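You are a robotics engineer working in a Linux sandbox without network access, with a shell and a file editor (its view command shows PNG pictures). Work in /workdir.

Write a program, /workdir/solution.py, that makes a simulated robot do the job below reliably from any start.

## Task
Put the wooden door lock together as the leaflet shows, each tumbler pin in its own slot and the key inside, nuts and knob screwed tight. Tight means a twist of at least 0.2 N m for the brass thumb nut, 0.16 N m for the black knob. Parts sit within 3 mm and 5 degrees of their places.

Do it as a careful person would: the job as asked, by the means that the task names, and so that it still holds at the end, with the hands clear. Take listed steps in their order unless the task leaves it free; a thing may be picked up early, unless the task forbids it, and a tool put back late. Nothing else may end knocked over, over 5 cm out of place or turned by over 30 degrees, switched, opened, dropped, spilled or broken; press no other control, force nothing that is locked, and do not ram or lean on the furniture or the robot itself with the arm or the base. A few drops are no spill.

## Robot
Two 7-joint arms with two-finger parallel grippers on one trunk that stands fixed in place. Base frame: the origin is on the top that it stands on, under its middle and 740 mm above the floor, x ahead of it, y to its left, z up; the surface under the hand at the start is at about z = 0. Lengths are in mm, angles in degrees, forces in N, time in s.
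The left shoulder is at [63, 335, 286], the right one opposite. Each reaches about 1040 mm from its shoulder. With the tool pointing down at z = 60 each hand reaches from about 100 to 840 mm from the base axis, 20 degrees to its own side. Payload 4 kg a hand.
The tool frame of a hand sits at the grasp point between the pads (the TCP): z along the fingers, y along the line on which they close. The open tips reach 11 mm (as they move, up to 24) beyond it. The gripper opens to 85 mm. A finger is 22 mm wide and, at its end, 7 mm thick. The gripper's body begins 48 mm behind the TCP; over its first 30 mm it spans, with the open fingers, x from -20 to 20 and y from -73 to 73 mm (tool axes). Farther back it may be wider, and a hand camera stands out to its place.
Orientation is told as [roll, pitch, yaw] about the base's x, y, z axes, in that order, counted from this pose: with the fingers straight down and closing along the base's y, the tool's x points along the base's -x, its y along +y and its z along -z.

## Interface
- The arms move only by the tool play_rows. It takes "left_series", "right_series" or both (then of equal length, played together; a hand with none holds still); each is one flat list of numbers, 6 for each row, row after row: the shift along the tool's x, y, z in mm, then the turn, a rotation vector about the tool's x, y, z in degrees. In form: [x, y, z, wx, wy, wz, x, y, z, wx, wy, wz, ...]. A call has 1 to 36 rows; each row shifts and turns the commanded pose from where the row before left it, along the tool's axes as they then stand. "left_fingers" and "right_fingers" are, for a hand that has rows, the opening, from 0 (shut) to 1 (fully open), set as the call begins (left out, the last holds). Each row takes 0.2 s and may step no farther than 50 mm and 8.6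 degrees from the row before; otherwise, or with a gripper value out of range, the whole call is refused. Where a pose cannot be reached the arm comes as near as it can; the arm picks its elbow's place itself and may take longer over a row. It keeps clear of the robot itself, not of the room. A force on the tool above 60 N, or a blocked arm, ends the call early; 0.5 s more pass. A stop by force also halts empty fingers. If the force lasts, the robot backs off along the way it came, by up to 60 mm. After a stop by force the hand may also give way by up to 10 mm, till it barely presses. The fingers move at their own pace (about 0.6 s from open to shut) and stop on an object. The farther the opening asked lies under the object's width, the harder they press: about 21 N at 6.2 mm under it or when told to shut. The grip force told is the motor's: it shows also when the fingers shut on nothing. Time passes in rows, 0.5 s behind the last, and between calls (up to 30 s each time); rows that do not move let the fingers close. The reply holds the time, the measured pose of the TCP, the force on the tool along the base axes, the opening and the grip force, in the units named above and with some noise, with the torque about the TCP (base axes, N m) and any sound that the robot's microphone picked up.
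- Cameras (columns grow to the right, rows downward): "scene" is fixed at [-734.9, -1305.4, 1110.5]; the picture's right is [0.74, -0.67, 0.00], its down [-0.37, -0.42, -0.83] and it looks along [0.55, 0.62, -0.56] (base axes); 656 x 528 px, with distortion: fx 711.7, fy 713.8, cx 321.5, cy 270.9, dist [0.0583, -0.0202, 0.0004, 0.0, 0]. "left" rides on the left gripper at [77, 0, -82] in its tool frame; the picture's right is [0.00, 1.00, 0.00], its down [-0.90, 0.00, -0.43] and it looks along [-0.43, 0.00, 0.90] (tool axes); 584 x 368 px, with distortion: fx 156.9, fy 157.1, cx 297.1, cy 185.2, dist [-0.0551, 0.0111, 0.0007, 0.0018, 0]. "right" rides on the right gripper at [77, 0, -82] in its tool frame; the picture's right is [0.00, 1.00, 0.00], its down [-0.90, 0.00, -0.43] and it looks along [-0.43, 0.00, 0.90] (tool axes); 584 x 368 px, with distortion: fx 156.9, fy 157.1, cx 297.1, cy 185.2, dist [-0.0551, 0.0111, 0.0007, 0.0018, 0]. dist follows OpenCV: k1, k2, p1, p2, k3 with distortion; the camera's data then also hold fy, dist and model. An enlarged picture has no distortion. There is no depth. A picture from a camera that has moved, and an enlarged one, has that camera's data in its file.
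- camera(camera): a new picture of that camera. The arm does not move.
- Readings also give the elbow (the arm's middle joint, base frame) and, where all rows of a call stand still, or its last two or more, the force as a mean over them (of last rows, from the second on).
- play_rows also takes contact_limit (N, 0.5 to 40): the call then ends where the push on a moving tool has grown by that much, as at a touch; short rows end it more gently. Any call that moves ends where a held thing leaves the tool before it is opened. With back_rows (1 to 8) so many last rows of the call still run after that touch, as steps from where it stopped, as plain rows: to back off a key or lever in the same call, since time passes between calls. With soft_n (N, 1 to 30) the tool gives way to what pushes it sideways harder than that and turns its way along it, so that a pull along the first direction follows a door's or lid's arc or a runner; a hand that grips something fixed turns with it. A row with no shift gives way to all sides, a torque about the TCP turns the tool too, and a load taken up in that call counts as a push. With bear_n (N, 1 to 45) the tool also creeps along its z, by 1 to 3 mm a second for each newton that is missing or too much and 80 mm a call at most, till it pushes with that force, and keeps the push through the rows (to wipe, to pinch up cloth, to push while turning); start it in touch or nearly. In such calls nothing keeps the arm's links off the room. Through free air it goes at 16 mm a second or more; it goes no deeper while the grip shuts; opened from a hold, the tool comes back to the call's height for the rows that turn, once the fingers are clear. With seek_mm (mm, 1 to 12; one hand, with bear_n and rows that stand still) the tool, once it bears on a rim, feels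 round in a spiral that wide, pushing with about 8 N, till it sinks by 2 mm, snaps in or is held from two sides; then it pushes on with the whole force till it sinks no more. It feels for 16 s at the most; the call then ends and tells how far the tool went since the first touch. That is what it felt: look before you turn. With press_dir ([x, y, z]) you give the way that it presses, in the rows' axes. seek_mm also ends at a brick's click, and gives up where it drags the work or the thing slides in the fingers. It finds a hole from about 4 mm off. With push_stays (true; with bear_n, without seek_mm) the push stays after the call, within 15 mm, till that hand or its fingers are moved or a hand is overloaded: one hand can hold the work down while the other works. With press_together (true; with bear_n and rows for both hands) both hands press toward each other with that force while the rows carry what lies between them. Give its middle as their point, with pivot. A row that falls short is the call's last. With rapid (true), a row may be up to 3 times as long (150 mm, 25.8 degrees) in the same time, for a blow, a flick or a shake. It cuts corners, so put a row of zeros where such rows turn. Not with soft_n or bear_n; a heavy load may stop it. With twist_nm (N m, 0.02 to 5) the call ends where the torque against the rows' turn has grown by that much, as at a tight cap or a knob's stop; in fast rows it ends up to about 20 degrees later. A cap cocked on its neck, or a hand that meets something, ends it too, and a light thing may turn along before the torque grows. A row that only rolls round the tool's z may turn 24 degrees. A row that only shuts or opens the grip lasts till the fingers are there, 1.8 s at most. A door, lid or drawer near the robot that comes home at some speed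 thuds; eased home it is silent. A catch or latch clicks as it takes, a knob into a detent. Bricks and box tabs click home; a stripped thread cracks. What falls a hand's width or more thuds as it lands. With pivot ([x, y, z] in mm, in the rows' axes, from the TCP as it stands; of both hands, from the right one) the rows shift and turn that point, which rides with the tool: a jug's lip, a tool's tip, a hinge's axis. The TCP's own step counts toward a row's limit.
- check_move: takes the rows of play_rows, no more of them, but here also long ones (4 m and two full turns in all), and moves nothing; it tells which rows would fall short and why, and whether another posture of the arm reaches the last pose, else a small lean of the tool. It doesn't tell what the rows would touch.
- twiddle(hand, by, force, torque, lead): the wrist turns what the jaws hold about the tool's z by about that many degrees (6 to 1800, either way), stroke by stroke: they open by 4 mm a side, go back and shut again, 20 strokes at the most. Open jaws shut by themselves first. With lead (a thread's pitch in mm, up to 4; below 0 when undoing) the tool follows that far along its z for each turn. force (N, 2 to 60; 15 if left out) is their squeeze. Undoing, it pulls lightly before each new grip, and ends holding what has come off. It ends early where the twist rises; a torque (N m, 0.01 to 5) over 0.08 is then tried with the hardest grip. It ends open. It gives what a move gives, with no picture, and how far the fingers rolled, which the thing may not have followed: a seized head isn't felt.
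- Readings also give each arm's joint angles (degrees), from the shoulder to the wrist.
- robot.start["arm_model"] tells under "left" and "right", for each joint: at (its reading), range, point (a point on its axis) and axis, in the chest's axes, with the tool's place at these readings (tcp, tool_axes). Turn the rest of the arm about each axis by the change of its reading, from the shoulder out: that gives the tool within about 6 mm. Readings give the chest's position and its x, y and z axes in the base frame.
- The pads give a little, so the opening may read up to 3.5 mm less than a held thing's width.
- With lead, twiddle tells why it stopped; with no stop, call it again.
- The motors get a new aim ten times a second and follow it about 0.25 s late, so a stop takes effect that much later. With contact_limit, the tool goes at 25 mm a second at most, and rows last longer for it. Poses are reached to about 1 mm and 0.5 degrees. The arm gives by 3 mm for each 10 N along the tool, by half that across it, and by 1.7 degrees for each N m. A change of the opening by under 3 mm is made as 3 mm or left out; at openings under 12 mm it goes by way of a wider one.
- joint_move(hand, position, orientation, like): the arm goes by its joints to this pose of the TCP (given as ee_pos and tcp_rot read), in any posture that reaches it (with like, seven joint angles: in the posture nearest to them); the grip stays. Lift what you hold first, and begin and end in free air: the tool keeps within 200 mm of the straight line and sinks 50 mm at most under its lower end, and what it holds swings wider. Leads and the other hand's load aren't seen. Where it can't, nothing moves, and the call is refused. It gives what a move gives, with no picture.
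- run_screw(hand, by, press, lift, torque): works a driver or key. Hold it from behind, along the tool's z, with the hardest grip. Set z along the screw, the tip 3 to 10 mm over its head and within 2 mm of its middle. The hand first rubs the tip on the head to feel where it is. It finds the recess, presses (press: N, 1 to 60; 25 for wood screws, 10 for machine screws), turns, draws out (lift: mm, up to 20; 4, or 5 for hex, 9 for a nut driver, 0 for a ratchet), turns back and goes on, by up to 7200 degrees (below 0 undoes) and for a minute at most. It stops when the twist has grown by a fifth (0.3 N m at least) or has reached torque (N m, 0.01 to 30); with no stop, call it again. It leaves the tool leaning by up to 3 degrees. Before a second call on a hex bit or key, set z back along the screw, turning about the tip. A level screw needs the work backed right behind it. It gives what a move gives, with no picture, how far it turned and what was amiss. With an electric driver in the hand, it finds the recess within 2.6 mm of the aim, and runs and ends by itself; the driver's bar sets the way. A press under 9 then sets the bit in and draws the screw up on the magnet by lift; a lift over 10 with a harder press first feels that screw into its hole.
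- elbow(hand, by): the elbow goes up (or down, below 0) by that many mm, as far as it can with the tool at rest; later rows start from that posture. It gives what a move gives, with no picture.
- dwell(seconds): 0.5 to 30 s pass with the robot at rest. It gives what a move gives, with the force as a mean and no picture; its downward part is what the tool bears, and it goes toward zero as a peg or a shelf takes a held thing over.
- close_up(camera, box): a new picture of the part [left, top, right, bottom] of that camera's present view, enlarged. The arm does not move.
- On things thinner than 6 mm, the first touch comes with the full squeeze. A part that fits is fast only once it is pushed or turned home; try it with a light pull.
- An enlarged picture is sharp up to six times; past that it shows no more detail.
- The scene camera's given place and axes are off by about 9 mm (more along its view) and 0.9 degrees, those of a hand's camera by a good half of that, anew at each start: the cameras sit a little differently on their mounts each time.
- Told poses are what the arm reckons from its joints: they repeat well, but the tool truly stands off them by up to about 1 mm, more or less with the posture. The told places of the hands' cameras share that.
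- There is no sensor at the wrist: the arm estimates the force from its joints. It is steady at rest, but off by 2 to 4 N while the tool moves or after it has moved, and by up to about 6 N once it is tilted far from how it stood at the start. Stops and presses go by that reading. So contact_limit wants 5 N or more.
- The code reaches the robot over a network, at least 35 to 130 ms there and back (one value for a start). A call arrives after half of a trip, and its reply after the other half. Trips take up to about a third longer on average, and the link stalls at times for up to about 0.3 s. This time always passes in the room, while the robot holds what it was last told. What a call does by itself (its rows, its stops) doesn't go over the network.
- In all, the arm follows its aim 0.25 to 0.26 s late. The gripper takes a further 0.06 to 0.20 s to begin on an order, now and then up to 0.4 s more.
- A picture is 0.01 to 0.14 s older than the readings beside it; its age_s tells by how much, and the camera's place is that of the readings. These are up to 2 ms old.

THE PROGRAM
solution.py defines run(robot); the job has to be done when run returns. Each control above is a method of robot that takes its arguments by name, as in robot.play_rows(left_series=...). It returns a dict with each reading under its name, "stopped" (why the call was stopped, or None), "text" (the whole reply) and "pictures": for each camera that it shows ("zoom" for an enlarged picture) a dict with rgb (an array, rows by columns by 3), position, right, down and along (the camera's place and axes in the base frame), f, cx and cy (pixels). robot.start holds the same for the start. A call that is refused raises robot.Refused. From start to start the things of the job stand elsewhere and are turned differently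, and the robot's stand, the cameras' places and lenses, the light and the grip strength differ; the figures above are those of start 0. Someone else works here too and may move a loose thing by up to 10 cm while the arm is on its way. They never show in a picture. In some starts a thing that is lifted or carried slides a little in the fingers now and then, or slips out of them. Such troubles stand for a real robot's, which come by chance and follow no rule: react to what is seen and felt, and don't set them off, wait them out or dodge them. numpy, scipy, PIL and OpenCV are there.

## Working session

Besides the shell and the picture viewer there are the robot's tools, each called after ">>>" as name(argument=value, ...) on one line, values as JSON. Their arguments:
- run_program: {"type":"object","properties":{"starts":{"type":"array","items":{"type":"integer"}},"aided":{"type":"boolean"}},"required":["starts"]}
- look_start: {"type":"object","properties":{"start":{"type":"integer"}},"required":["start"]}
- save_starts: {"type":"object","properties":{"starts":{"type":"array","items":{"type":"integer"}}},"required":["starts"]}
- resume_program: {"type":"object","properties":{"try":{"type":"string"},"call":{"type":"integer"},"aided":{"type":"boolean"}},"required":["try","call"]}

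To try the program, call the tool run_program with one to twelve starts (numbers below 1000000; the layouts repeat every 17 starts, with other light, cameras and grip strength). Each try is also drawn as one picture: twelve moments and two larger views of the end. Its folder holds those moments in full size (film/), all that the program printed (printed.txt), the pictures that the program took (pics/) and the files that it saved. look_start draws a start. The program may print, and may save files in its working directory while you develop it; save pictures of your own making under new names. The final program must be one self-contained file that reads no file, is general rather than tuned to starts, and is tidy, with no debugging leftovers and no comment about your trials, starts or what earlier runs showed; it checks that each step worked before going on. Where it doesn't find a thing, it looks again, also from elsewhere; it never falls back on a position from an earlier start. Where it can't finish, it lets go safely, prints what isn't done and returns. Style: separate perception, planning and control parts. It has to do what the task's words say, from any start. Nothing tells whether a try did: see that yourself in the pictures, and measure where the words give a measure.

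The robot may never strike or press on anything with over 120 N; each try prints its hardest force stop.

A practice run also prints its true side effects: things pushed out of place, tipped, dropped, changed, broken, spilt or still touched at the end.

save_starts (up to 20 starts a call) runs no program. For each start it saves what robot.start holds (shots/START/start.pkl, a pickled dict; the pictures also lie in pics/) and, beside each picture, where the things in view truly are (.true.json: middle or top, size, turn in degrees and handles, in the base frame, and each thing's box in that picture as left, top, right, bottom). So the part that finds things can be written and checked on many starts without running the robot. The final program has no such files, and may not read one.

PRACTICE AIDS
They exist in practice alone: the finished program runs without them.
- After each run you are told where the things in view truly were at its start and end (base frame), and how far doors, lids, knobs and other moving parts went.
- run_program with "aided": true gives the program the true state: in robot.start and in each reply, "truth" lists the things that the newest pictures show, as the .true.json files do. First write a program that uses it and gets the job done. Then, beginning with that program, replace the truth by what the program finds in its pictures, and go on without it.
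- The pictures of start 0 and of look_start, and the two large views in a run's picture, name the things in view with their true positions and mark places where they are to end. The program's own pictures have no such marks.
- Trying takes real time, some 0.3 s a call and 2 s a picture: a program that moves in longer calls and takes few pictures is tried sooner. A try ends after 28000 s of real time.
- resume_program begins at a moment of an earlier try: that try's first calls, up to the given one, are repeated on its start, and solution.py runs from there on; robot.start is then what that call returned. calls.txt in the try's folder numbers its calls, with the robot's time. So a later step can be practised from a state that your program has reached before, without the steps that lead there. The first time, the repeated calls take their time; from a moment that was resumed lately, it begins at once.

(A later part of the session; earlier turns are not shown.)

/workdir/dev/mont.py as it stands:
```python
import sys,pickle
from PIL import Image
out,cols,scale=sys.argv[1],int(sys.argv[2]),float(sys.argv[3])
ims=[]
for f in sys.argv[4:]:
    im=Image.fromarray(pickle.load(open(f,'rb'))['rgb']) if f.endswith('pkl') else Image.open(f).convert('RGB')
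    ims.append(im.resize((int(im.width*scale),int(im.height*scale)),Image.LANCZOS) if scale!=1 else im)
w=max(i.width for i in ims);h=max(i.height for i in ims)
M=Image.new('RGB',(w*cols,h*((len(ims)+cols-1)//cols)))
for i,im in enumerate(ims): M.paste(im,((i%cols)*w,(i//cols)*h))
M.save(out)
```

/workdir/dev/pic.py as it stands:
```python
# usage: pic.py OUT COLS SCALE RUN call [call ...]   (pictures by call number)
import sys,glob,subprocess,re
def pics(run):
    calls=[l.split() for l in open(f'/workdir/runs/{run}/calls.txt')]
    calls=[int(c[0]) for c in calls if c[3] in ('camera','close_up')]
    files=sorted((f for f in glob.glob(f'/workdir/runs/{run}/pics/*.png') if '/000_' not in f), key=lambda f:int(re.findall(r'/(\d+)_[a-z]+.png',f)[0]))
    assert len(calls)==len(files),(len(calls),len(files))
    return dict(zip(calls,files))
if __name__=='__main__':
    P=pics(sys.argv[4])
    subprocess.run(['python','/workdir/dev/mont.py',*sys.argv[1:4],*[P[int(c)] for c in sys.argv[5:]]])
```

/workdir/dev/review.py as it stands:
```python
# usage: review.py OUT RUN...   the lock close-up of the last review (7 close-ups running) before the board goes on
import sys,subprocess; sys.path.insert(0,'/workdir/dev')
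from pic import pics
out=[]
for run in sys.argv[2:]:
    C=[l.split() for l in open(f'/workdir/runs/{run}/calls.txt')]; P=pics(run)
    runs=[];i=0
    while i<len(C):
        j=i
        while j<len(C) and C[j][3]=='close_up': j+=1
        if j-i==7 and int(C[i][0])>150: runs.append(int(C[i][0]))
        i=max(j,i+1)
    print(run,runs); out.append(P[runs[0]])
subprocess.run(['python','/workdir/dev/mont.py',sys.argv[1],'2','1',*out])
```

```bash
cd /workdir && OMP_NUM_THREADS=1 python dev/review.py /tmp/rev.png 045_start133 045_start137 045_start138; grep -n -B12 -A12 "no clear way" runs/045_start133/log.txt | cut -c1-220 | head -120
```

```text
045_start133 [388]
045_start137 [264]
045_start138 [226]
108-  263.3 #130 resting cream pin [-0.33 0.13 -0.27 | -0.39 -0.10 0.05] 0.97
109-  263.3 #130 kept 034_resting
110-  265.2 #131 gripped 76.0 29.6
111-  266.8 #133 held cream pin [0.05 0.13 0.08 | -0.10 -0.16 0.20] 0.99 76.0
112-  266.8 #133 kept 035_held
113-  266.8 #133   way 3
114-  268.9 #134   REFUSED [ 36.1  11.6   1.3 124.2  75.4  46.5  50.3] [-17.12  24.66   0.04 139.62  56.96 -38.76  11.05] joint_move was refused: it found no way there; nothing moved
115-  268.9 #134   way 3
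116-  270.4 #135   REFUSED [ 36.3   2.1   1.4 124.2  75.3  56.4  50.4] [-17.12  39.38   0.04 139.62  56.96 -53.48  11.05] joint_move was refused: it found no way there; nothing moved
117-  270.4 #135   REFUSED [ 36.3   2.1   1.4 124.2  75.3  56.4  50.4] [-17.12  39.38   0.04 139.62  56.96 -53.48  11.05] joint_move was refused: it found no way there; nothing moved
118-  270.4 #135   way 3
119-  272.1 #136   REFUSED [ 35.4  -7.6   0.7 124.   74.9  65.9  50.7] [-17.12  39.38   0.04 139.62  56.96 -53.48  11.05] joint_move was refused: it found no way there; nothing moved
120:  272.1 #136 SETBACK Setback('the left arm finds no clear way') [466.90 379.10 440.30 | -55.46 99.28 12.51] 76.0
121-  277.1 #139   HEARD heard: thud
122-  285.4 #147 kept 036_wide
123-  285.4 #148 lead cream pin [516.53 199.52 7.36 | 25.54 -87.39 25.52] 0.86 -> [516.56 199.69 7.52 | 25.54 -87.38 25.54] 0.98 0.98
124-  285.4 #148 kept 037_lead
125-  285.4 #148 HUNT cream pin [506.45 193.23 7.51 | 25.54 -87.38 25.54] 0.98 []
126-  294.1 #150 lockfit [-0.48 1.33 -0.32 | 0.07 0.06 -0.07] 0.87
127-  294.1 #150 kept 038_lockfit
128-  294.1 #151 CHECK bar [-0.01 0.16 0.69 | -0.01 -0.07 0.32] 0.75
129-  294.1 #151 kept 039_check
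130-  294.1 #152 CHECK red pin [0.12 -0.13 0.13 | -0.02 0.01 -0.23] 0.87
131-  294.1 #152 kept 040_check
132-  294.1 #152 PLAN cream pin left relay tilt 30.0 (60, 0, 85, None) 53.93 85
--
135-  306.5 #158 resting cream pin [0.04 -0.15 -0.25 | -0.36 -0.17 0.09] 0.96
136-  306.5 #158 kept 042_resting
137-  308.2 #159 gripped 76.0 30.0
138-  309.8 #161 held cream pin [0.19 0.09 0.10 | 0.03 -0.08 -0.04] 0.92 76.0
139-  309.8 #161 kept 043_held
140-  309.8 #161   way 3
141-  311.8 #162   REFUSED [ 34.3  15.4  -1.4 118.2  64.6  50.7  54.6] [-17.13  24.64   0.09 139.5   57.23 -38.64  11.03] joint_move was refused: it found no way there; nothing moved
142-  311.8 #162   way 3
143-  313.3 #163   REFUSED [ 34.8   6.4  -0.9 118.3  64.6  59.5  54.4] [-17.13  39.33   0.09 139.5   57.23 -53.32  11.03] joint_move was refused: it found no way there; nothing moved
144-  313.3 #163   REFUSED [ 34.8   6.4  -0.9 118.3  64.6  59.5  54.4] [-17.13  39.33   0.09 139.5   57.23 -53.32  11.03] joint_move was refused: it found no way there; nothing moved
145-  313.3 #163   way 3
146-  314.9 #164   REFUSED [ 34.5  -2.7  -1.1 118.5  64.8  68.1  54.3] [-17.13  39.33   0.09 139.5   57.23 -53.32  11.03] joint_move was refused: it found no way there; nothing moved
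147:  314.9 #164 SETBACK Setback('the left arm finds no clear way') [465.20 357.70 408.40 | -62.17 104.79 15.20] 76.0
148-  323.3 #168   play left stopped in row 15 (left hand): the force on the tool changed by as much as was asked; the commanded pose now lies on the row's line, as far along as the tool got [-0.2, -0.9, 2.1] [0.01, 0.05
149-  331.5 #176 kept 044_wide
150-  331.5 #177 lead cream pin [515.22 199.40 7.14 | 26.16 -87.22 26.14] 0.94 -> [515.32 199.70 7.23 | 26.08 -87.19 26.08] 1.0 1.0
151-  331.5 #177 kept 045_lead
152-  331.5 #177 HUNT cream pin [505.29 193.11 7.23 | 26.08 -87.19 26.08] 1.0 []
153-  340.1 #179 lockfit [-0.33 1.43 -0.30 | 0.08 0.03 -0.09] 0.84
154-  340.1 #179 kept 046_lockfit
155-  340.1 #180 CHECK bar [-0.08 0.03 0.52 | -0.01 -0.03 0.30] 0.75
156-  340.1 #180 kept 047_check
157-  340.1 #181 CHECK red pin [0.03 -0.35 -0.02 | -0.02 0.01 -0.18] 0.87
158-  340.1 #181 kept 048_check
159-  340.1 #181 PLAN cream pin left relay tilt 30.0 (60, 0, 85, None) 53.94 85
--
163-  352.9 #187 kept 050_resting
164-  354.6 #188 gripped 76.0 29.7
165-  356.2 #190 held cream pin [0.68 0.00 0.17 | 0.01 -0.13 -0.08] 0.96 76.0
166-  356.2 #190 kept 051_held
167-  356.2 #190   way 3
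168-  358.2 #191   REFUSED [ 35.5  15.5  -0.2 117.9  62.9  50.7  54.9] [-17.17  24.76   0.13 139.55  57.2  -38.78  11.25] joint_move was refused: it found no way there; nothing moved
169-  358.2 #191   REFUSED [ 35.5  15.5  -0.2 117.9  62.9  50.7  54.9] [-17.17  24.76   0.13 139.55  57.2  -38.78  11.25] joint_move was refused: it found no way there; nothing moved
170-  358.2 #191   way 3
171-  360.4 #192   REFUSED [ 35.8  -3.7   0.  117.7  62.7  70.   55.3] [-17.17  24.76   0.13 139.55  57.2  -38.78  11.25] joint_move was refused: it found no way there; nothing moved
172-  360.4 #192   REFUSED [ 35.8  -3.7   0.  117.7  62.7  70.   55.3] [-17.17  39.46   0.13 139.55  57.2  -53.48  11.25] joint_move was refused: it found no way there; nothing moved
173-  360.4 #192   way 3
174-  362.1 #193   REFUSED [ 34.6 -12.5  -1.  117.6  62.5  78.7  55.8] [-17.17  39.46   0.13 139.55  57.2  -53.48  11.25] joint_move was refused: it found no way there; nothing moved
175:  362.1 #193 SETBACK Setback('the left arm finds no clear way') [406.00 411.40 464.20 | -71.13 96.34 16.20] 76.0
176-  379.4 #205 kept 052_wide
177-  379.4 #206 lead cream pin [514.90 199.60 7.15 | 26.09 -87.28 26.04] 0.95 -> [514.96 199.94 7.25 | 26.05 -87.24 26.03] 0.98 0.98
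178-  379.4 #206 kept 053_lead
179-  379.4 #206 HUNT cream pin [504.92 193.36 7.25 | 26.05 -87.24 26.03] 0.98 []
180-  388.4 #208 lockfit [-0.03 1.43 -0.22 | 0.06 0.03 -0.10] 0.85
181-  388.4 #208 kept 054_lockfit
182-  388.4 #209 CHECK bar [0.11 0.16 0.72 | -0.01 -0.05 0.29] 0.72
183-  388.4 #209 kept 055_check
184-  388.4 #210 CHECK red pin [0.13 -0.14 0.03 | -0.02 0.01 -0.16] 0.91
185-  388.4 #210 kept 056_check
186-  388.4 #210 PLAN cream pin right relay tilt 60.0 (30, 0, 85, None) 55.7 85
187-  395.9 #211   way 3
```

View /tmp/rev.png

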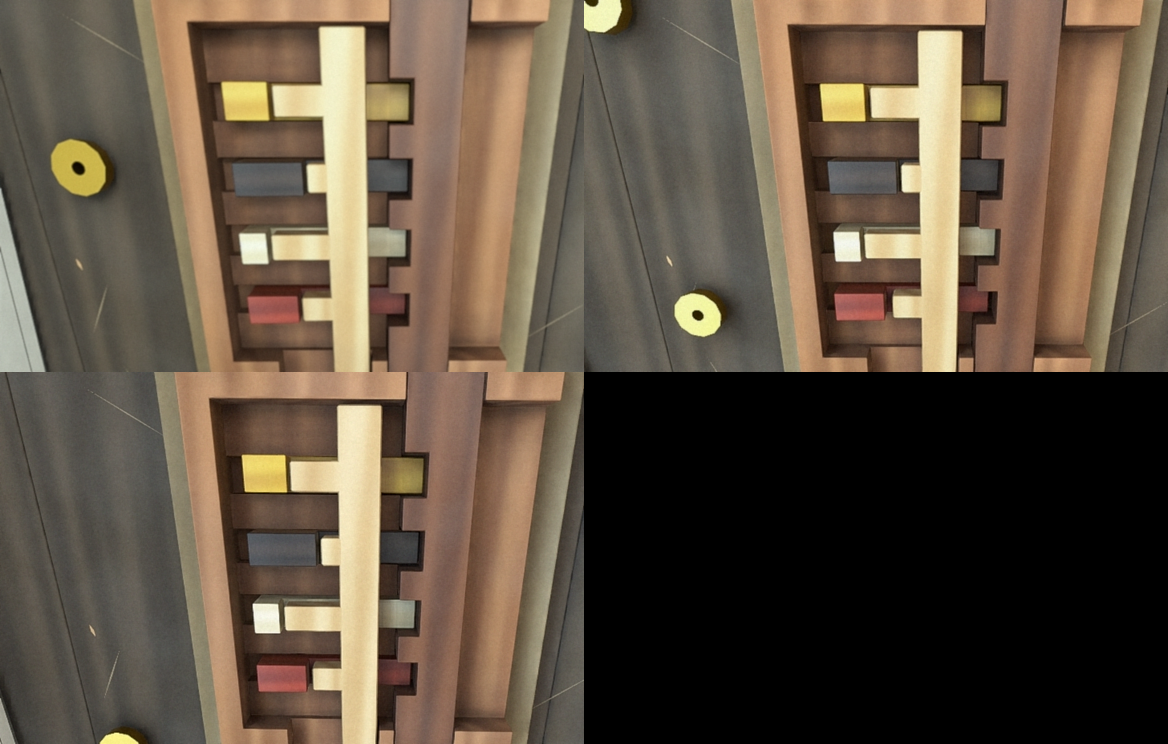

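```bash
cd /workdir && sed -n 80,260p runs/045_start133/log.txt | grep -v kept | cut -c1-260
```

```text
  220.5 #98 gripped 14.1 29.5
  222.2 #100 held cream pin [-0.21 0.16 0.05 | -0.03 0.04 -0.39] 0.99 14.1
  226.0 #101   HEARD heard: thud
  226.0 #101 SETBACK Setback('the left arm was stopped: stopped (left hand): the held thing left the tool; the commanded pose is now the measured one') [478.70 221.40 155.40 | 154.83 -91.20 -0.10] 0.0
  231.5 #111 lead cream pin [502.46 197.21 7.14 | 19.07 -88.57 19.07] 0.66 -> [502.40 197.36 7.10 | 19.06 -88.64 19.05] 0.75 0.75
  231.5 #112 lead cream pin [498.48 194.25 18.42 | 37.45 -173.01 -16.33] 0.63 -> [496.84 193.49 16.38 | -38.07 174.34 18.50] 0.73 0.73
  231.5 #113 lead cream pin [497.75 195.87 -0.10 | 0.06 -0.02 -155.63] 0.58 -> [497.70 196.09 -0.49 | 0.24 -0.09 -155.67] 0.57 0.57
  231.5 #114 lead cream pin [491.70 192.29 7.17 | -113.80 -24.53 -113.86] 0.55 -> [491.77 192.33 9.86 | -114.87 -30.26 -116.91] 0.65 0.65
  242.1 #120 lead cream pin [502.82 197.24 6.95 | 19.08 -88.54 19.05] 1.0 -> [502.57 197.42 7.06 | 19.09 -88.62 19.04] 0.84 0.84
  242.1 #120 HUNT cream pin [491.64 192.48 7.04 | 19.09 -88.62 19.04] 0.84 []
  250.5 #122 lockfit [0.05 1.04 -0.16 | 0.03 0.00 -0.04] 0.97
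  250.5 #123 CHECK bar [0.06 0.17 -0.01 | 0.00 0.04 0.22] 0.74
  250.5 #124 CHECK red pin [0.12 -0.39 0.06 | -0.02 0.03 -0.22] 0.9
  250.5 #124 PLAN cream pin left relay tilt 30.0 (60, 0, 85, None) 53.86 85
  259.7 #127 resting cream pin [-0.21 -0.05 -0.32 | -0.17 -0.18 0.05] 0.94
  263.3 #130 resting cream pin [-0.33 0.13 -0.27 | -0.39 -0.10 0.05] 0.97
  265.2 #131 gripped 76.0 29.6
  266.8 #133 held cream pin [0.05 0.13 0.08 | -0.10 -0.16 0.20] 0.99 76.0
  266.8 #133   way 3
  268.9 #134   REFUSED [ 36.1  11.6   1.3 124.2  75.4  46.5  50.3] [-17.12  24.66   0.04 139.62  56.96 -38.76  11.05] joint_move was refused: it found no way there; nothing moved
  268.9 #134   way 3
  270.4 #135   REFUSED [ 36.3   2.1   1.4 124.2  75.3  56.4  50.4] [-17.12  39.38   0.04 139.62  56.96 -53.48  11.05] joint_move was refused: it found no way there; nothing moved
  270.4 #135   REFUSED [ 36.3   2.1   1.4 124.2  75.3  56.4  50.4] [-17.12  39.38   0.04 139.62  56.96 -53.48  11.05] joint_move was refused: it found no way there; nothing moved
  270.4 #135   way 3
  272.1 #136   REFUSED [ 35.4  -7.6   0.7 124.   74.9  65.9  50.7] [-17.12  39.38   0.04 139.62  56.96 -53.48  11.05] joint_move was refused: it found no way there; nothing moved
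  272.1 #136 SETBACK Setback('the left arm finds no clear way') [466.90 379.10 440.30 | -55.46 99.28 12.51] 76.0
  277.1 #139   HEARD heard: thud
  285.4 #148 lead cream pin [516.53 199.52 7.36 | 25.54 -87.39 25.52] 0.86 -> [516.56 199.69 7.52 | 25.54 -87.38 25.54] 0.98 0.98
  285.4 #148 HUNT cream pin [506.45 193.23 7.51 | 25.54 -87.38 25.54] 0.98 []
  294.1 #150 lockfit [-0.48 1.33 -0.32 | 0.07 0.06 -0.07] 0.87
  294.1 #151 CHECK bar [-0.01 0.16 0.69 | -0.01 -0.07 0.32] 0.75
  294.1 #152 CHECK red pin [0.12 -0.13 0.13 | -0.02 0.01 -0.23] 0.87
  294.1 #152 PLAN cream pin left relay tilt 30.0 (60, 0, 85, None) 53.93 85
  302.9 #155 resting cream pin [-0.26 -0.28 -0.35 | -0.14 -0.23 0.05] 0.94
  306.5 #158 resting cream pin [0.04 -0.15 -0.25 | -0.36 -0.17 0.09] 0.96
  308.2 #159 gripped 76.0 30.0
  309.8 #161 held cream pin [0.19 0.09 0.10 | 0.03 -0.08 -0.04] 0.92 76.0
  309.8 #161   way 3
  311.8 #162   REFUSED [ 34.3  15.4  -1.4 118.2  64.6  50.7  54.6] [-17.13  24.64   0.09 139.5   57.23 -38.64  11.03] joint_move was refused: it found no way there; nothing moved
  311.8 #162   way 3
  313.3 #163   REFUSED [ 34.8   6.4  -0.9 118.3  64.6  59.5  54.4] [-17.13  39.33   0.09 139.5   57.23 -53.32  11.03] joint_move was refused: it found no way there; nothing moved
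  313.3 #163   REFUSED [ 34.8   6.4  -0.9 118.3  64.6  59.5  54.4] [-17.13  39.33   0.09 139.5   57.23 -53.32  11.03] joint_move was refused: it found no way there; nothing moved
  313.3 #163   way 3
  314.9 #164   REFUSED [ 34.5  -2.7  -1.1 118.5  64.8  68.1  54.3] [-17.13  39.33   0.09 139.5   57.23 -53.32  11.03] joint_move was refused: it found no way there; nothing moved
  314.9 #164 SETBACK Setback('the left arm finds no clear way') [465.20 357.70 408.40 | -62.17 104.79 15.20] 76.0
  323.3 #168   play left stopped in row 15 (left hand): the force on the tool changed by as much as was asked; the commanded pose now lies on the row's line, as far along as the tool got [-0.2, -0.9, 2.1] [0.01, 0.05, 0.06] 76.0
  331.5 #177 lead cream pin [515.22 199.40 7.14 | 26.16 -87.22 26.14] 0.94 -> [515.32 199.70 7.23 | 26.08 -87.19 26.08] 1.0 1.0
  331.5 #177 HUNT cream pin [505.29 193.11 7.23 | 26.08 -87.19 26.08] 1.0 []
  340.1 #179 lockfit [-0.33 1.43 -0.30 | 0.08 0.03 -0.09] 0.84
  340.1 #180 CHECK bar [-0.08 0.03 0.52 | -0.01 -0.03 0.30] 0.75
  340.1 #181 CHECK red pin [0.03 -0.35 -0.02 | -0.02 0.01 -0.18] 0.87
  340.1 #181 PLAN cream pin left relay tilt 30.0 (60, 0, 85, None) 53.94 85
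  349.3 #184 resting cream pin [-0.28 -0.15 0.04 | -0.03 -0.21 0.03] 0.98
  352.9 #187 resting cream pin [-0.07 0.17 -0.62 | -0.50 -0.11 0.10] 0.95
  354.6 #188 gripped 76.0 29.7
  356.2 #190 held cream pin [0.68 0.00 0.17 | 0.01 -0.13 -0.08] 0.96 76.0
  356.2 #190   way 3
  358.2 #191   REFUSED [ 35.5  15.5  -0.2 117.9  62.9  50.7  54.9] [-17.17  24.76   0.13 139.55  57.2  -38.78  11.25] joint_move was refused: it found no way there; nothing moved
  358.2 #191   REFUSED [ 35.5  15.5  -0.2 117.9  62.9  50.7  54.9] [-17.17  24.76   0.13 139.55  57.2  -38.78  11.25] joint_move was refused: it found no way there; nothing moved
  358.2 #191   way 3
  360.4 #192   REFUSED [ 35.8  -3.7   0.  117.7  62.7  70.   55.3] [-17.17  24.76   0.13 139.55  57.2  -38.78  11.25] joint_move was refused: it found no way there; nothing moved
  360.4 #192   REFUSED [ 35.8  -3.7   0.  117.7  62.7  70.   55.3] [-17.17  39.46   0.13 139.55  57.2  -53.48  11.25] joint_move was refused: it found no way there; nothing moved
  360.4 #192   way 3
  362.1 #193   REFUSED [ 34.6 -12.5  -1.  117.6  62.5  78.7  55.8] [-17.17  39.46   0.13 139.55  57.2  -53.48  11.25] joint_move was refused: it found no way there; nothing moved
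  362.1 #193 SETBACK Setback('the left arm finds no clear way') [406.00 411.40 464.20 | -71.13 96.34 16.20] 76.0
  379.4 #206 lead cream pin [514.90 199.60 7.15 | 26.09 -87.28 26.04] 0.95 -> [514.96 199.94 7.25 | 26.05 -87.24 26.03] 0.98 0.98
  379.4 #206 HUNT cream pin [504.92 193.36 7.25 | 26.05 -87.24 26.03] 0.98 []
  388.4 #208 lockfit [-0.03 1.43 -0.22 | 0.06 0.03 -0.10] 0.85
  388.4 #209 CHECK bar [0.11 0.16 0.72 | -0.01 -0.05 0.29] 0.72
  388.4 #210 CHECK red pin [0.13 -0.14 0.03 | -0.02 0.01 -0.16] 0.91
  388.4 #210 PLAN cream pin right relay tilt 60.0 (30, 0, 85, None) 55.7 85
  395.9 #211   way 3
  406.9 #216 resting cream pin [-0.29 -1.17 1.66 | 0.16 -0.10 0.01] 1.0
  410.6 #219 resting cream pin [-0.46 0.07 -0.65 | -0.08 -0.21 0.06] 0.94
  412.2 #220 gripped 76.0 29.6
  413.9 #222 held cream pin [-0.01 0.31 1.07 | -0.07 0.73 0.08] 0.95 76.0
  413.9 #222   way 4
  424.5 #227 held cream pin [-0.14 -0.56 2.06 | 0.24 1.94 -0.95] 0.94 76.0
  429.7 #229   play right stopped in row 6 (right hand): the force on the tool changed by as much as was asked; the commanded pose now lies on the row's line, as far along as the tool got [-1.1, -0.3, 0.6] [0.06, -0.17, 0.37] 76.0
  434.9 #234 resting cream pin [1.02 -0.33 0.06 | -0.07 0.23 0.35] 1.0
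  434.9 #234 PLAN cream pin left  tilt 12.0 (12, 0, 18, None) 14.51 34
  453.8 #240 resting cream pin [0.54 -0.42 0.27 | 0.05 0.10 -0.20] 1.0
  457.4 #243 resting cream pin [0.03 0.10 0.11 | 0.02 0.17 0.03] 0.96
  458.8 #244 gripped 14.1 29.5
  460.4 #246 held cream pin [-0.26 0.07 -0.12 | -0.09 0.07 -0.23] 0.91 14.1
  471.8 #249 held cream pin [-0.05 0.05 0.16 | 0.00 -0.08 0.01] 0.92 14.1
  471.8 #250 lockfit [-0.16 1.31 0.20 | 0.04 -0.01 -0.02] 0.97
  471.8 #250 off [0.57 -1.45 68.45 | -0.23 0.04 0.05]
  473.6 #252 held cream pin [-0.04 0.01 -0.06 | -0.11 0.04 0.09] 0.95 14.1
  473.6 #253 lockfit [-0.42 1.29 0.16 | 0.12 -0.03 -0.05] 0.96
  473.6 #253 off [0.40 -0.26 27.95 | -0.36 0.06 -0.02]
  479.3 #256 down False [0.41 0.24 0.34 | 0.14 -0.04 -0.10] [-1.9, 1.1, 5.1]
  479.3 #257 held cream pin [0.02 0.03 -0.03 | 0.00 0.01 0.06] 0.96 14.1
  479.3 #257 seated [0.35 0.23 0.37 | 0.14 -0.06 -0.16]
  484.9 #262 CHECK cream pin [0.31 0.34 0.56 | -0.01 -0.00 -0.04] 0.99
  484.9 #262 PLAN black pin left  tilt 0.0 (0, 0, 18, None) 8.82 34
  496.6 #265 resting black pin [1.01 0.21 -0.72 | -0.03 -0.14 0.16] 0.83
  500.2 #268 resting black pin [-0.18 -0.37 -0.86 | -0.06 -0.04 0.42] 0.96
  501.6 #269 gripped 14.1 29.8
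  503.0 #270   play left stopped in row 5 (left hand): the held thing left the tool; the commanded pose is now the measured one [-1.0, 1.6, 0.5] [-0.3, -0.23, 0.11] 0.0
  503.0 #270 SETBACK Setback('the left arm was stopped: stopped in row 5 (left hand): the held thing left the tool; the commanded pose is now the measured one') [184.10 -64.50 104.70 | 156.97 -87.91 -0.08] 0.0
  510.1 #281 lead black pin [202.45 -94.48 21.05 | 47.17 -168.19 -21.98] 0.7 -> [202.27 -94.47 21.13 | 47.36 -168.21 -21.98] 0.78 0.78
  510.1 #281 HUNT black pin [200.69 -91.83 9.53 | 47.36 -168.21 -21.98] 0.78 []
  525.0 #283 lockfit [0.14 1.17 -0.49 | 0.10 0.03 -0.05] 0.95
  525.0 #284 CHECK bar [-0.17 0.66 0.23 | -0.01 -0.01 0.15] 0.83
  525.0 #285 CHECK red pin [-0.41 0.06 0.03 | 0.00 -0.00 0.23] 0.95
  525.0 #286 CHECK cream pin [0.38 0.53 0.32 | -0.03 -0.01 -0.02] 1.0
  525.0 #286 PLAN black pin left relay tilt 4.85 (5, 15, np.float64(24.0), None) 3.83 34.0
  534.5 #289 resting black pin [0.10 -0.11 0.06 | 0.00 0.12 -0.42] 0.52
  534.5 #294 lead black pin [201.74 -93.63 -0.53 | -0.03 -0.03 31.85] 0.77 -> [201.54 -93.30 -1.00 | 0.02 -0.04 31.78] 0.86 0.86
  534.5 #294 PLAN black pin left  tilt 0.0 (0, 0, 18, None) 6.52 34
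  546.4 #297 resting black pin [-0.09 -0.55 -0.54 | -0.03 0.05 -0.31] 0.87
  550.0 #300 resting black pin [-0.20 0.07 -0.95 | -0.05 -0.03 0.33] 0.95
  551.4 #301 gripped 14.1 30.1
  553.0 #303 held black pin [-0.37 0.10 0.76 | -0.27 0.46 0.38] 0.99 14.1
  560.9 #305 held black pin [-0.11 0.27 -0.04 | -0.05 0.05 -0.26] 0.93 14.1
```

```bash
cd /workdir && cat src/c_planning.py
```

```text
# ======================================================================================
# Planning
# ======================================================================================

TOOL_DOWN = spin(Y, 180)
CAMERA_PLACE = np.array([77.0, 0.0, -82.0])
SIGHT_LINE = np.array([-0.17, 0.0, 0.985])
TILTS = (0, 12, -12, 25, -25, 35, 45, 55, 63)
HOVER = 65.0
LAST_STRETCH = 36.0
CLEAR_OF_STUDS = 92.0
TALLEST_PART = 35.0
FAR_STRETCH = 685.0
TIP_OFFSETS = grid(np.arange(-14.0, 15, 2), [0], np.arange(-6.0, 15))

# A way for a hand to get at a part: the part's pose, the tool's pose on it, how far the fingers open,
# the height and posture from which the tool comes down, and how far it can turn the part to each side.
Access = namedtuple("Access", "cost pose hold opening rise posture sweep")
# A move of a part by one hand, to its seat or, if that is None, to another place on the bench.
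# With no `put`, the part is only turned where it lies.
Transfer = namedtuple("Transfer", "cost side part width pick put seat")


@dataclass(eq=False)
class Grasp:
    """A hand, its tool's pose in a part's frame, and the part's width between the fingers."""
    side: str
    hold: np.ndarray
    width: float
    cost: float


class Kinematics:
    """One arm's joints: where they put the tool and the links, and which angles reach a pose."""

    UPPER_ARM, FOREARM, HAND = 420.8, 314.3, 309.5
    LIMITS = np.array([170, 122, 170, 143, 170, 113, 166])
    LINK_RADIUS = 46.0

    def __init__(self, start, side):
        model, chest = start["arm_model"][side], shift(*start["chest position"])
        chest[:3, :3] = np.transpose(start["chest axes"])
        self.sign = 1 if side == "left" else -1
        self.rest = np.array(model["at"], float)
        self.pivots = carry(chest, model["point"])
        self.axes = np.array(model["axis"]) @ chest[:3, :3].T
        self.axes /= norm(self.axes, axis=1, keepdims=True)
        self.tool = chest @ shift(*model["tcp"])
        self.tool[:3, :3] = Rotation.from_matrix(chest[:3, :3] @ np.transpose(model["tool_axes"])).as_matrix()
        self.shoulder = carry(chest, (60.0, 330.0 * self.sign, 0.0))

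    def chain(self, joints):
        """The tool's pose, and each joint's pivot and axis."""
        pose, pivots, axes = np.eye(4), [], []
        for pivot, axis, angle in zip(self.pivots, self.axes, joints - self.rest):
            pivots.append(carry(pose, pivot))
            axes.append(pose[:3, :3] @ axis)
            step = spin(axis, angle)
            step[:3, 3] = pivot - step[:3, :3] @ pivot
            pose = pose @ step
        return pose @ self.tool, np.array(pivots), np.array(axes)

    def forward(self, joints):
        return self.chain(joints)[0]

    def body(self, joints):
        """Points along the middle of the arm from the shoulder on; the last three are in the hand."""
        tool, pivots, _ = self.chain(joints)
        knots = [self.shoulder, pivots[3], carry(tool, -self.HAND * Z), carry(tool, -175 * Z)]
        links = [np.linspace(a, b, n + 1)[1:] for a, b, n in zip(knots, knots[1:], (9, 7, 3))]
        return np.concatenate(links + [carry(tool, [(0, 0, -100), (70, 0, -120), (0, 0, -30)])])

    def follow(self, joints, tool):
        """The joints after the least change that brings the tool to a nearby pose."""
        for _ in range(2):
            now, pivots, axes = self.chain(joints)
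            error = np.r_[place_of(tool) - place_of(now), to_twist(tool @ inv(now))[3:]]
            slopes = np.r_[np.radians(np.cross(axes, place_of(now) - pivots)).T, axes.T]
            joints = joints + slopes.T @ np.linalg.solve(slopes @ slopes.T + 1e-4 * np.eye(6), error)
        return joints

    def stretch(self, tool):
        return norm(carry(tool, -self.HAND * Z) - self.shoulder)

    def reaches(self, tool):
        return 258 < self.stretch(tool) < 724

    def overreach(self, tool):
        """The level shift towards the shoulder that would ease a stretched arm."""
        way = (self.shoulder - carry(tool, -self.HAND * Z)) * (1, 1, 0)
        return way / norm(way) * max(0.0, self.stretch(tool) - FAR_STRETCH)

    def inverse(self, tool, swivel=0.0):
        """Joint angles with the elbow up, or swung aside by `swivel`. None if they are out of range."""
        if not self.reaches(tool):
            return None
        line, length = carry(tool, -self.HAND * Z) - self.shoulder, self.stretch(tool)
        way = line / length
        up = spin(way, swivel)[:3, :3] @ (Z - way * way[2]) / np.hypot(*way[:2])
        along = (self.UPPER_ARM ** 2 - self.FOREARM ** 2 + length ** 2) / (2 * length)
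        elbow = along * way + np.sqrt(self.UPPER_ARM ** 2 - along ** 2) * up
        ahead = 1 if elbow[:2] @ line[:2] >= 0 else -1
        q1 = np.degrees(np.arctan2(ahead * elbow[1], ahead * elbow[0]))
        q2 = ahead * np.degrees(np.arccos(elbow[2] / self.UPPER_ARM))
        frame = (spin(Z, q1) @ spin(Y, q2))[:3, :3]
        forearm = frame.T @ (line - elbow) / self.FOREARM
        q3, q4 = np.degrees([np.arctan2(forearm[1], forearm[0]), np.arccos(forearm[2])])
        wrist = (frame @ (spin(Z, q3) @ spin(Y, q4))[:3, :3]).T @ tool[:3, :3] * (-1, -1, 1)
        q5, q6, q7 = np.degrees([np.arctan2(wrist[1, 2], wrist[0, 2]), np.arccos(np.clip(wrist[2, 2], -1, 1)),
                                 np.arctan2(wrist[2, 1], -wrist[2, 0])])
        if abs(q5) > 120:
            q5, q6, q7 = wrap(q5 + 180), -q6, wrap(q7 + 180)
        joints = np.array([-self.sign * q1, q2, self.sign * q3, q4, self.sign * q5, q6, self.sign * q7])
        return joints if (np.abs(joints) < self.LIMITS).all() else None

    def raised(self, joints, height):
        """The arm tipped up at the shoulder, so that its wrist rises by about that much."""
        angle = min(np.degrees(height / self.stretch(self.forward(joints))), 45.0)
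        return np.clip(joints + angle * np.array([0, -1, 0, 0, 0, 1, 0]), -self.LIMITS, self.LIMITS)


@functools.lru_cache(maxsize=None)
def hand_skin(opening):
    return np.r_[hand_shape(opening).skin, CAMERA_CASE.skin]


def clearance(points, obstacles, cap=40.0, floor=0.0):
    """The least distance from the points to the floor and the (shape, pose) obstacles, up to `cap`."""
    least = min(cap, points[:, 2].min() - floor)
    low, high = points.min(0) - cap, points.max(0) + cap
    for shape, pose in obstacles:
        corners = carry(pose, shape.corners)
        if (corners.min(0) < high).all() and (corners.max(0) > low).all():
            local = carry(inv(pose), points)
            near = ((local > shape.low - max(least, 0)) & (local < shape.high + max(least, 0))).all(1)
            if near.any():
                least = min(least, shape.distance(local[near]).min())
    return least


def is_near(kind, pose, shape, at):
    """Whether a shape stands so close to a part that it may be in the fingers' way."""
    return clearance(carry(pose, kind.shape.skin), [(shape, at)], floor=-np.inf) < 40


class Room:
    """What an arm has to keep clear of: things that stand about, the trunk and the other arm.

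    `misses` are the tool's poses for grips that went wrong; none is tried a third time."""

    def __init__(self, kinematics, things, other_arm, misses):
        self.kinematics, self.things, self.other_arm, self.misses = kinematics, things, other_arm, misses

    def hand_clearance(self, tool, opening, load=None, floor=0.0):
        """How free the hand is, and the points of its load, given in the tool's frame."""
        points = hand_skin(round(opening))
        return clearance(carry(tool, points if load is None else np.r_[points, load]), self.things + TRUNK, floor=floor)

    def arm_clearance(self, joints):
        body, radius = self.kinematics.body(joints), self.kinematics.LINK_RADIUS
        apart = norm(body[:, None] - self.other_arm, axis=2).min() - 2 * radius - 50
        return min(apart, min(clearance(body[:-3], self.things, 90), clearance(body[4:-3], TRUNK, 90)) - radius)

    def gap_for_fingers(self, tool, opening, things):
        """Like hand_clearance, but for narrow places, where thin things count too."""
        hand, back = hand_shape(round(opening)), inv(tool)
        near = [carry(back @ pose, shape.skin) for shape, pose in things
                if shape.radius < 300 and shape.distance(carry(inv(pose), [place_of(tool)]))[0] < 110]
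        gap = clearance(carry(tool, hand_skin(round(opening))), things + TRUNK, 12)
        return min([gap] + [hand.distance(points[norm(points, axis=1) < 120]).min(initial=gap) for points in near])

    def way_up(self, tool, rise, opening, load=None):
        """The pose to which the hand rises by up to so much. A stretched arm is drawn in as far as there is room."""
        def gaps(step):
            return np.array([self.hand_clearance(shift(*k * step) @ tool, opening, load) for k in spaced(0, 1, 0.125)])

        while rise > 15 and clearance(carry(lifted(tool, rise), hand_skin(round(opening))), TRUNK) < 5:
            rise -= 5
        inward, needed = self.kinematics.overreach(lifted(tool, rise)), np.minimum(gaps(rise * Z), 12) - 0.3
        share = next(share for share in (1, 0.6, 0.3, 0) if (gaps(rise * Z + share * inward) > needed).all())
        return shift(*rise * Z + share * inward) @ tool

    def within_limits(self, joints, tool):
        return (self.kinematics.reaches(tool) and (np.abs(joints) < self.kinematics.LIMITS).all()
                and self.arm_clearance(joints) > 12)

    def access(self, kind, grasp, pose, rise, extras, turning=False):
        """How the hand comes down to hold a part at this pose, or None if it can't."""
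        tool, hover = pose @ grasp.hold, above(pose @ grasp.hold, rise)
        posture = self.posture(hover) if self.kinematics.reaches(tool) else None
        if posture is None or sum(alike(tool, miss, 6, 8) for miss in self.misses) > 1:
            return None
        low = self.kinematics.follow(self.kinematics.follow(posture, lifted(tool, rise / 2)), tool)
        if not self.within_limits(low, tool) or self.hand_clearance(hover, min(grasp.width + extras[0], 85)) < 8:
            return None
        things = self.things + [(kind.shape, pose)]
        for extra in extras:
            opening = min(grasp.width + extra, 85)
            gap = min(self.gap_for_fingers(above(tool, up), opening, things) for up in (0, 12, 30))
            from_trunk = clearance(carry(tool, hand_skin(round(opening))), TRUNK[:1], 12)
            if gap > min(1.9, extra / 2 - 0.4) and from_trunk > 1.9:
                break
        else:
            return None
        stretch = self.kinematics.stretch(tool)
        strain = max(0, stretch - FAR_STRETCH, 290 - stretch) / 8 + max(0, abs(low[6]) - 120) / 15
        cost = (extras[0] - extra) / 4 + strain
        sweep = None
        if turning:
            sweep = [self.sweep(low, tool, place_of(pose), opening, way) for way in (1, -1)]
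            if min(sweep) < 24:
                return None
            cost += 4000 / sum(sweep)
        return Access(cost + grasp.cost, pose, grasp.hold, opening, rise, posture, sweep)

    def sweep(self, joints, tool, point, opening, way):
        """How far the tool can turn about the upright through a point, anticlockwise for way = 1.

        It ends where a joint would have to race, as with a nearly straight wrist."""
        for angle in range(12, 121, 12):
            turned, before = about(point, way * angle) @ tool, joints
            joints = self.kinematics.follow(joints, turned)
            steady = np.abs(joints - before).max() < 18
            if not (steady and self.within_limits(joints, turned) and self.hand_clearance(turned, opening) > 1.9):
                return angle - 12
        return angle

    def posture(self, tool):
        """Joint angles that put the tool there with the arm's links clear, or None."""
        if self.kinematics.reaches(tool):
            for swivel in (0, 12, -12, 25, -25, 40, -40):
                joints = self.kinematics.inverse(tool, swivel)
                if joints is not None and self.arm_clearance(joints) > 15:
                    return joints
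        return None

    def parking(self, keep_from):
        """A high posture close to the shoulder, as far from the given points as the room allows."""
        def worth(joints):
            gap = norm(keep_from[:, :2] - self.kinematics.forward(joints)[:2, 3], axis=1).min()
            return min(self.arm_clearance(joints), 25) * 100 + min(gap, 320) - 0.3 * abs(joints[0])

        return max((np.array([-outward, -5, 0, 95, 0, 90, 0.0]) for outward in (-15, 0, 20, 40, 60, 80)), key=worth)

    def viewpoints(self, target, distance, joints_now, dislike, aside):
        """Postures from which the camera has the target in clear view, as (cost, posture).

        `dislike` tells what a posture and the camera's place in it cost besides."""
        outward = np.cross(target - self.kinematics.shoulder, Z)
        found, patch = [], target + grid([-30, 0, 30], [-30, 0, 30], [10])
        for slant in (0, 20, -15, 35, 50):
            for yaw in range(0, 360, 30):
                tool = spin(outward / norm(outward), slant) @ spin(Z, yaw) @ TOOL_DOWN
                tool[:3, 3] = target - tool[:3, :3] @ (distance * SIGHT_LINE + CAMERA_PLACE + aside * Y)
                joints = self.posture(tool)
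                if joints is not None and self.hand_clearance(tool, 85) > 30:
                    eye = carry(tool, CAMERA_PLACE)
                    hidden = np.any([shape.hides(carry(inv(pose), eye), carry(inv(pose), patch))
                                     for shape, pose in self.things + TRUNK if shape.radius > 200], 0).mean()
                    effort = abs(slant) / 4 + np.abs(joints - joints_now).max() / 20
                    found.append((effort + 30 * hidden + dislike(joints, eye), joints))
            if slant != 0 and any(cost < 12 for cost, _ in found):
                break
        return found


class Router:
    """Finds ways between two postures that keep an arm, its hand and the hand's load clear of a room."""

    MARGIN = 15.0
    SCATTER = np.array([30, 25, 20, 25, 20, 25, 60])

    def __init__(self, room, start, goal, opening, load=None):
        self.room, self.start, self.goal, self.opening, self.load = room, start, goal, opening, load
        self.ceiling = max(room.kinematics.forward(end)[2, 3] for end in (start, goal)) + (600 if load is None else 330)
        self.ends = [(end, min(self.gap(end), self.MARGIN) - 1) for end in (start, goal)]

    def gap(self, joints):
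        room, tool = self.room, self.room.kinematics.forward(joints)
        return min(room.arm_clearance(joints), room.hand_clearance(tool, self.opening, self.load, TALLEST_PART),
                   self.ceiling - tool[2, 3])

    def is_clear(self, joints):
        """Near an end of the way that is in a narrow place, less than the usual margin will do."""
        narrow = min(gap + 0.25 * np.abs(joints - end).max() for end, gap in self.ends)
        return self.gap(joints) > min(self.MARGIN, narrow)

    def advance(self, a, b):
        """The farthest posture to which the arm gets on the straight way from a to b."""
        path = np.linspace(a, b, int(np.abs((b - a) * (1, 1, 1, 1, 0.6, 0.6, 0.3)).max() / 2) + 2)[1:]
        return [a, *itertools.takewhile(self.is_clear, path)][-1]

    def joins(self, a, b):
        return self.is_clear((a + b) / 2) and np.allclose(self.advance(a, b), b)

    def ways(self):
        """Lists of postures that lead to the goal: plain ways first, then searched ones."""
        lift, start, goal = self.room.kinematics.raised, self.start, self.goal
        plain = [[goal]] + [[lift((start + goal) / 2, height), goal] for height in (50, 110)]
        for height in (60, 130, 220):
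            up, down = lift(start, height), lift(goal, height)
            plain += [[up, goal], [down, goal], [up, down, goal]]
        plain = (way for way in plain if all(map(self.joins, [start] + way, way)))
        searched = (self.shortened(way)[1:] for _ in range(4) if (way := self.search()))
        for way in itertools.chain(plain, searched):
            yield [stop for a, b in zip([start] + way, way) for stop in self.divided(a, b)]

    def divided(self, a, b):
        """The stops from a to b, such that the tool neither strays nor sinks too far for one move by the joints."""
        places = np.array([place_of(self.room.kinematics.forward(joints)) for joints in np.linspace(a, b, 9)])
        chord = np.linspace(places[0], places[-1], 9)
        if norm(places - chord, axis=1).max() < 150 and places[:, 2].min() > chord[:, 2].min() - 35:
            return [b]
        return self.divided(a, (a + b) / 2) + self.divided((a + b) / 2, b)

    def search(self):
        """Grow a tree of clear ways from each end till the two meet. None if they don't."""
        def grow(tree, target):
            branch = min(tree, key=lambda branch: norm((branch[-1] - target) / self.SCATTER))
            reached = self.advance(branch[-1], target)
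            if reached is not branch[-1]:
                tree.append(branch + [reached])
                return tree[-1]
            return None

        trees, limits = ([[self.start]], [[self.goal]]), self.room.kinematics.LIMITS - 2
        for turn in range(300):
            mine, other = trees[turn % 2], trees[1 - turn % 2]
            near = mine[RANDOM.integers(len(mine))][-1]
            target = near + RANDOM.normal(size=7) * self.SCATTER * RANDOM.uniform(0.1, 1)
            branch = grow(mine, np.clip(target, -limits, limits))
            meeting = branch and grow(other, branch[-1])
            if meeting and np.allclose(meeting[-1], branch[-1]):
                return (branch + meeting[-2::-1])[::1 - 2 * (turn % 2)]
        return None

    def shortened(self, way):
        """The way without the postures that can be skipped."""
        if len(way) < 3:
            return way
        onward = next((i for i in range(len(way) - 1, 1, -1) if self.joins(way[0], way[i])), 1)
        return way[:1] + self.shortened(way[onward:])


def about(point, angle):
    """A turn about the upright through a point."""
    return shift(*point) @ spin(Z, angle) @ shift(*-np.asarray(point))


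def above(tool, height):
    """An open hand's pose on its way to or from a hold. The last stretch runs along the faces that it takes."""
    way, near = Z - tool[2, 1] * tool[:3, 1], min(height, LAST_STRETCH)
    return shift(*near * way / norm(way) + (height - near) * Z) @ tool


def hold_pose(grip, yaw, tilt):
    """The tool's pose in a part's frame, leaning about the closing line with the camera's side up."""
    tip = finger_reach(grip.width)
    pads = spin(Z, yaw) @ TOOL_DOWN @ spin(Y, tilt) @ shift(0, 0, 5 - tip)
    return shift(grip.x, grip.y, grip.floor - carry(pads, [(11, 0, tip), (-11, 0, tip)])[:, 2].min()) @ pads


def rolling_holds(kind, pose, landing, things):
    """Ways to pinch a part as it lies among the things and to set it down as in `landing`.

    Each is (cost, the tool's pose in the part's frame, the width, how far the part falls when let go)."""
    things = [(shape, inv(at) @ pose) for shape, at in things if is_near(kind, pose, shape, at)]
    ups, holds = np.array([pose[2, :3], landing[2, :3]]), []
    for (axis, width, face), sign, angle in itertools.product(kind.pinches, (1, -1), range(0, 360, 10)):
        ahead = carry(spin(axis, angle), np.roll(axis, 1))
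        tips = shift(*face.mean(0))
        tips[:3, :3] = np.c_[np.cross(sign * axis, ahead), sign * axis, ahead]
        slants = np.degrees(np.arccos(np.clip(-ups @ ahead, -1, 1)))
        if slants[0] > 66 or slants[1] > 92:
            continue
        seen = carry(inv(tips), face) - TIP_OFFSETS[:, None]
        covered = ((np.abs(seen[..., 0]) < 10) & (seen[..., 2] < -1)).mean(1)
        narrow, wide = (hand_skin(round(min(width + extra, 85))) - finger_reach(width) * Z for extra in (4, 10))
        hand, fingers = np.r_[narrow, wide], narrow[narrow[:, 2] > -20]
        lowest = [carry(at, TIP_OFFSETS)[:, 2] + (hand @ at[2, :3]).min() for at in (pose @ tips, landing @ tips)]
        fall = np.maximum(2.3 - lowest[1], 0)
        costs = 20 * (1 - covered) + 2 * fall + norm(TIP_OFFSETS - 4 * Z, axis=1) / 20
        fitting = np.flatnonzero((lowest[0] > 2.3) & (covered > 0.14) & (fall < 7))
        for shape, back in things:
            points = carry(back @ tips, (TIP_OFFSETS[fitting, None] + fingers).reshape(-1, 3))
            fitting = fitting[(shape.distance(points).reshape(-1, len(fingers)) > 1.8).all(1)]
        if len(fitting):
            best = fitting[costs[fitting].argmin()]
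            hold = tips @ shift(*TIP_OFFSETS[best]) @ shift(0, 0, -finger_reach(width))
            lever = norm(face.mean(0) - kind.shape.middle)
            holds.append((costs[best] + slants.max() / 8 + lever / 15, hold, width, fall[best]))
    return holds


class Planner:
    """Chooses the hand and the grasp that bring a part to its seat, or first to a better place.

    `places` gives the poses on the bench at which the part could be set down in one of its landings."""

    OPEN_TO_TAKE, OPEN_TO_LEAVE = (20, 14, 9, 6, 4), (10, 6, 4)

    def __init__(self, rooms, joints, part, seat, lock, places):
        self.rooms, self.joints, self.part, self.kind, self.seat = rooms, joints, part, part.kind, seat
        self.goal = lock @ seat.pose
        self.places = functools.cache(lambda index: places(part, self.kind.landings[index]))
        self.grasps = [Grasp(side, hold_pose(grip, yaw, tilt), grip.width, abs(tilt) / 8)
                       for tilt in TILTS for side in rooms for grip in self.kind.grips for yaw in grip.yaws]
        self.taking, self.seating = functools.cache(self.taking), functools.cache(self.seating)

    def best_access(self, grasp, pose, rise, extras, turning=False):
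        """The best way for a grasp, among the turns that leave the part looking the same."""
        room, turned = self.rooms[grasp.side], []
        for turn in self.kind.turns if lean(pose) < 25 else (0,):
            joints = room.kinematics.inverse(pose @ spin(Z, turn) @ grasp.hold)
            if joints is not None:
                turned.append((abs(joints[6]) / 60, turn))
        options, out_of_sight = [], carry(inv(grasp.hold), self.kind.shape.middle)[0] < -20
        for effort, turn in sorted(turned):
            access = room.access(self.kind, grasp, pose @ spin(Z, turn), rise, extras, turning)
            if access:
                options.append(access._replace(cost=access.cost + effort + 2 * out_of_sight))
                if len(options) == (2 if turning else 4):
                    break
        return cheapest(options)

    def taking(self, grasp):
        upright = self.part.pose[2, 2] > 0.8
        return self.best_access(grasp, self.part.pose, self.rise(), self.OPEN_TO_TAKE) if upright else None

    def seating(self, grasp):
        rise = CLEAR_OF_STUDS - self.goal[2, 3]
        return self.best_access(grasp, self.goal, rise, self.OPEN_TO_LEAVE, self.seat.thread is not None)

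    def rise(self):
        """How far the part is lifted to come free."""
        bottom = carry(self.part.pose, self.kind.shape.skin)[:, 2].min()
        return HOVER if bottom < 5 else max(40.0, CLEAR_OF_STUDS - bottom)

    def transfer(self, grasp, pick, put, seat=None, onward=0.0):
        travel = np.abs(self.joints[grasp.side] - pick.posture).max() + np.abs(pick.posture - put.posture).max()
        cost = pick.cost + put.cost + travel / 60 + onward
        return Transfer(cost, grasp.side, self.part, grasp.width, pick, put, seat)

    def direct(self):
        """The best transfer straight to the seat, or None."""
        options = []
        for grasp in self.grasps:
            if all(2 * grasp.cost < option.cost for option in options) and self.taking(grasp) and self.seating(grasp):
                options.append(self.transfer(grasp, self.taking(grasp), self.seating(grasp), self.seat))
        return cheapest(options)

    def resumed(self):
        """The best way to get at a part that is on its thread already, or None."""
        x, y, height = np.maximum(place_of(self.part.pose) - place_of(self.goal), (-np.inf, -np.inf, 0))
        for grasp in filter(self.seating, self.grasps):
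            put = self.seating(grasp)
            pick = put._replace(pose=shift(x, y, height) @ put.pose, rise=put.rise - height)
            return self.transfer(grasp, pick, put, self.seat)
        return None

    def relay(self):
        """The best transfer to a place on the bench from which the seat is in reach, or None."""
        firsts = sorted(filter(self.taking, self.grasps), key=lambda grasp: self.taking(grasp).cost)[:6]
        lasts = sorted(filter(self.seating, [grasp for grasp in self.grasps if grasp.cost < 4]),
                       key=lambda grasp: self.seating(grasp).cost)[:3]
        options = []
        for last, first in itertools.product(lasts, firsts):
            for place in self.places(0):
                put = self.best_access(first, place, HOVER, self.OPEN_TO_LEAVE[:1])
                onward = put and self.best_access(last, place, HOVER, self.OPEN_TO_TAKE[:1])
                if onward:
                    cost = onward.cost + self.seating(last).cost
                    options.append(self.transfer(first, self.taking(first), put, None, cost))
                    if len(options) == 4:
                        break
            if options:
                break
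        return cheapest(options)

    def skewed(self):
        """A transfer whose fingers come at an angle to the part and turn it into line as they shut."""
        upright = on_bench(self.kind, self.part.pose) and self.part.pose[2, 2] > 0.8
        for skew, grasp in itertools.product((12, -12, 24, -24, 36, -36) if upright else (), self.grasps):
            centre = carry(self.part.pose @ grasp.hold, finger_reach(grasp.width) * Z)
            half, whole = (about(centre, share * skew) @ self.part.pose for share in (0.5, 1))
            swept = np.concatenate([carry(pose, self.kind.shape.skin) for pose in (half, whole)]) + 5 * Z
            pick = self.best_access(grasp, whole, HOVER, (85 - grasp.width,))
            if pick and self.seating(grasp) and clearance(swept, self.rooms[grasp.side].things) > 3:
                return Transfer(pick.cost, grasp.side, self.part, grasp.width, pick, None, None)
        return None

    def righting(self):
        """A transfer that sets the part down on the bench, upright or else so that it can be rolled on from there."""
        for index in range(len(self.kind.landings)):
            for transfer in itertools.islice(self.setting_down(index), 80):
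                if self.leads_on(fallen(self.kind, transfer.put.pose), index):
                    return transfer
        return None

    def leads_on(self, pose, index):
        """Whether a part that has been set down in one of its landings can be taken on to a better one, or in."""
        if index == 0:
            return any(self.best_access(grasp, pose, HOVER, self.OPEN_TO_TAKE[:3]) for grasp in self.grasps)
        return any(any(self.rolling(pose, HOVER, better)) for better in self.kind.landings[:index])

    def setting_down(self, index):
        """The transfers that set the part down in one of its landings, the handier ones first."""
        picks = itertools.islice(self.rolling(self.part.pose, self.rise(), self.kind.landings[index]), 8)
        for grasp, pick, fall in sorted(picks, key=lambda option: option[1].cost):
            places = (lifted(place, fall) for place in self.places(index))
            puts = filter(None, (self.best_access(grasp, place, HOVER, self.OPEN_TO_LEAVE[:1]) for place in places))
            transfers = [self.transfer(grasp, pick, put) for put in itertools.islice(puts, 60)]
            yield from sorted(transfers, key=lambda transfer: transfer.cost)

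    def rolling(self, pose, rise, landing):
        """The grasps that take the part at a pose and suit a landing, each with its access and the part's fall."""
        things = next(iter(self.rooms.values())).things
        turns = range(0, 180, 30) if self.kind.turns == ROUND and lean(pose) < 25 else (0,)
        holds = {option[1].round(1).tobytes(): option for turn in turns
                 for option in rolling_holds(self.kind, pose @ spin(Z, turn), landing, things)}
        holds = sorted(holds.values(), key=lambda option: option[0])
        for (cost, hold, width, fall), side in itertools.product(holds, self.rooms):
            grasp = Grasp(side, hold, width, cost)
            if pick := self.best_access(grasp, pose, rise, self.OPEN_TO_TAKE):
                yield grasp, pick, fall


def cheapest(options):
    return min(filter(None, options), key=lambda option: option.cost, default=None)
```

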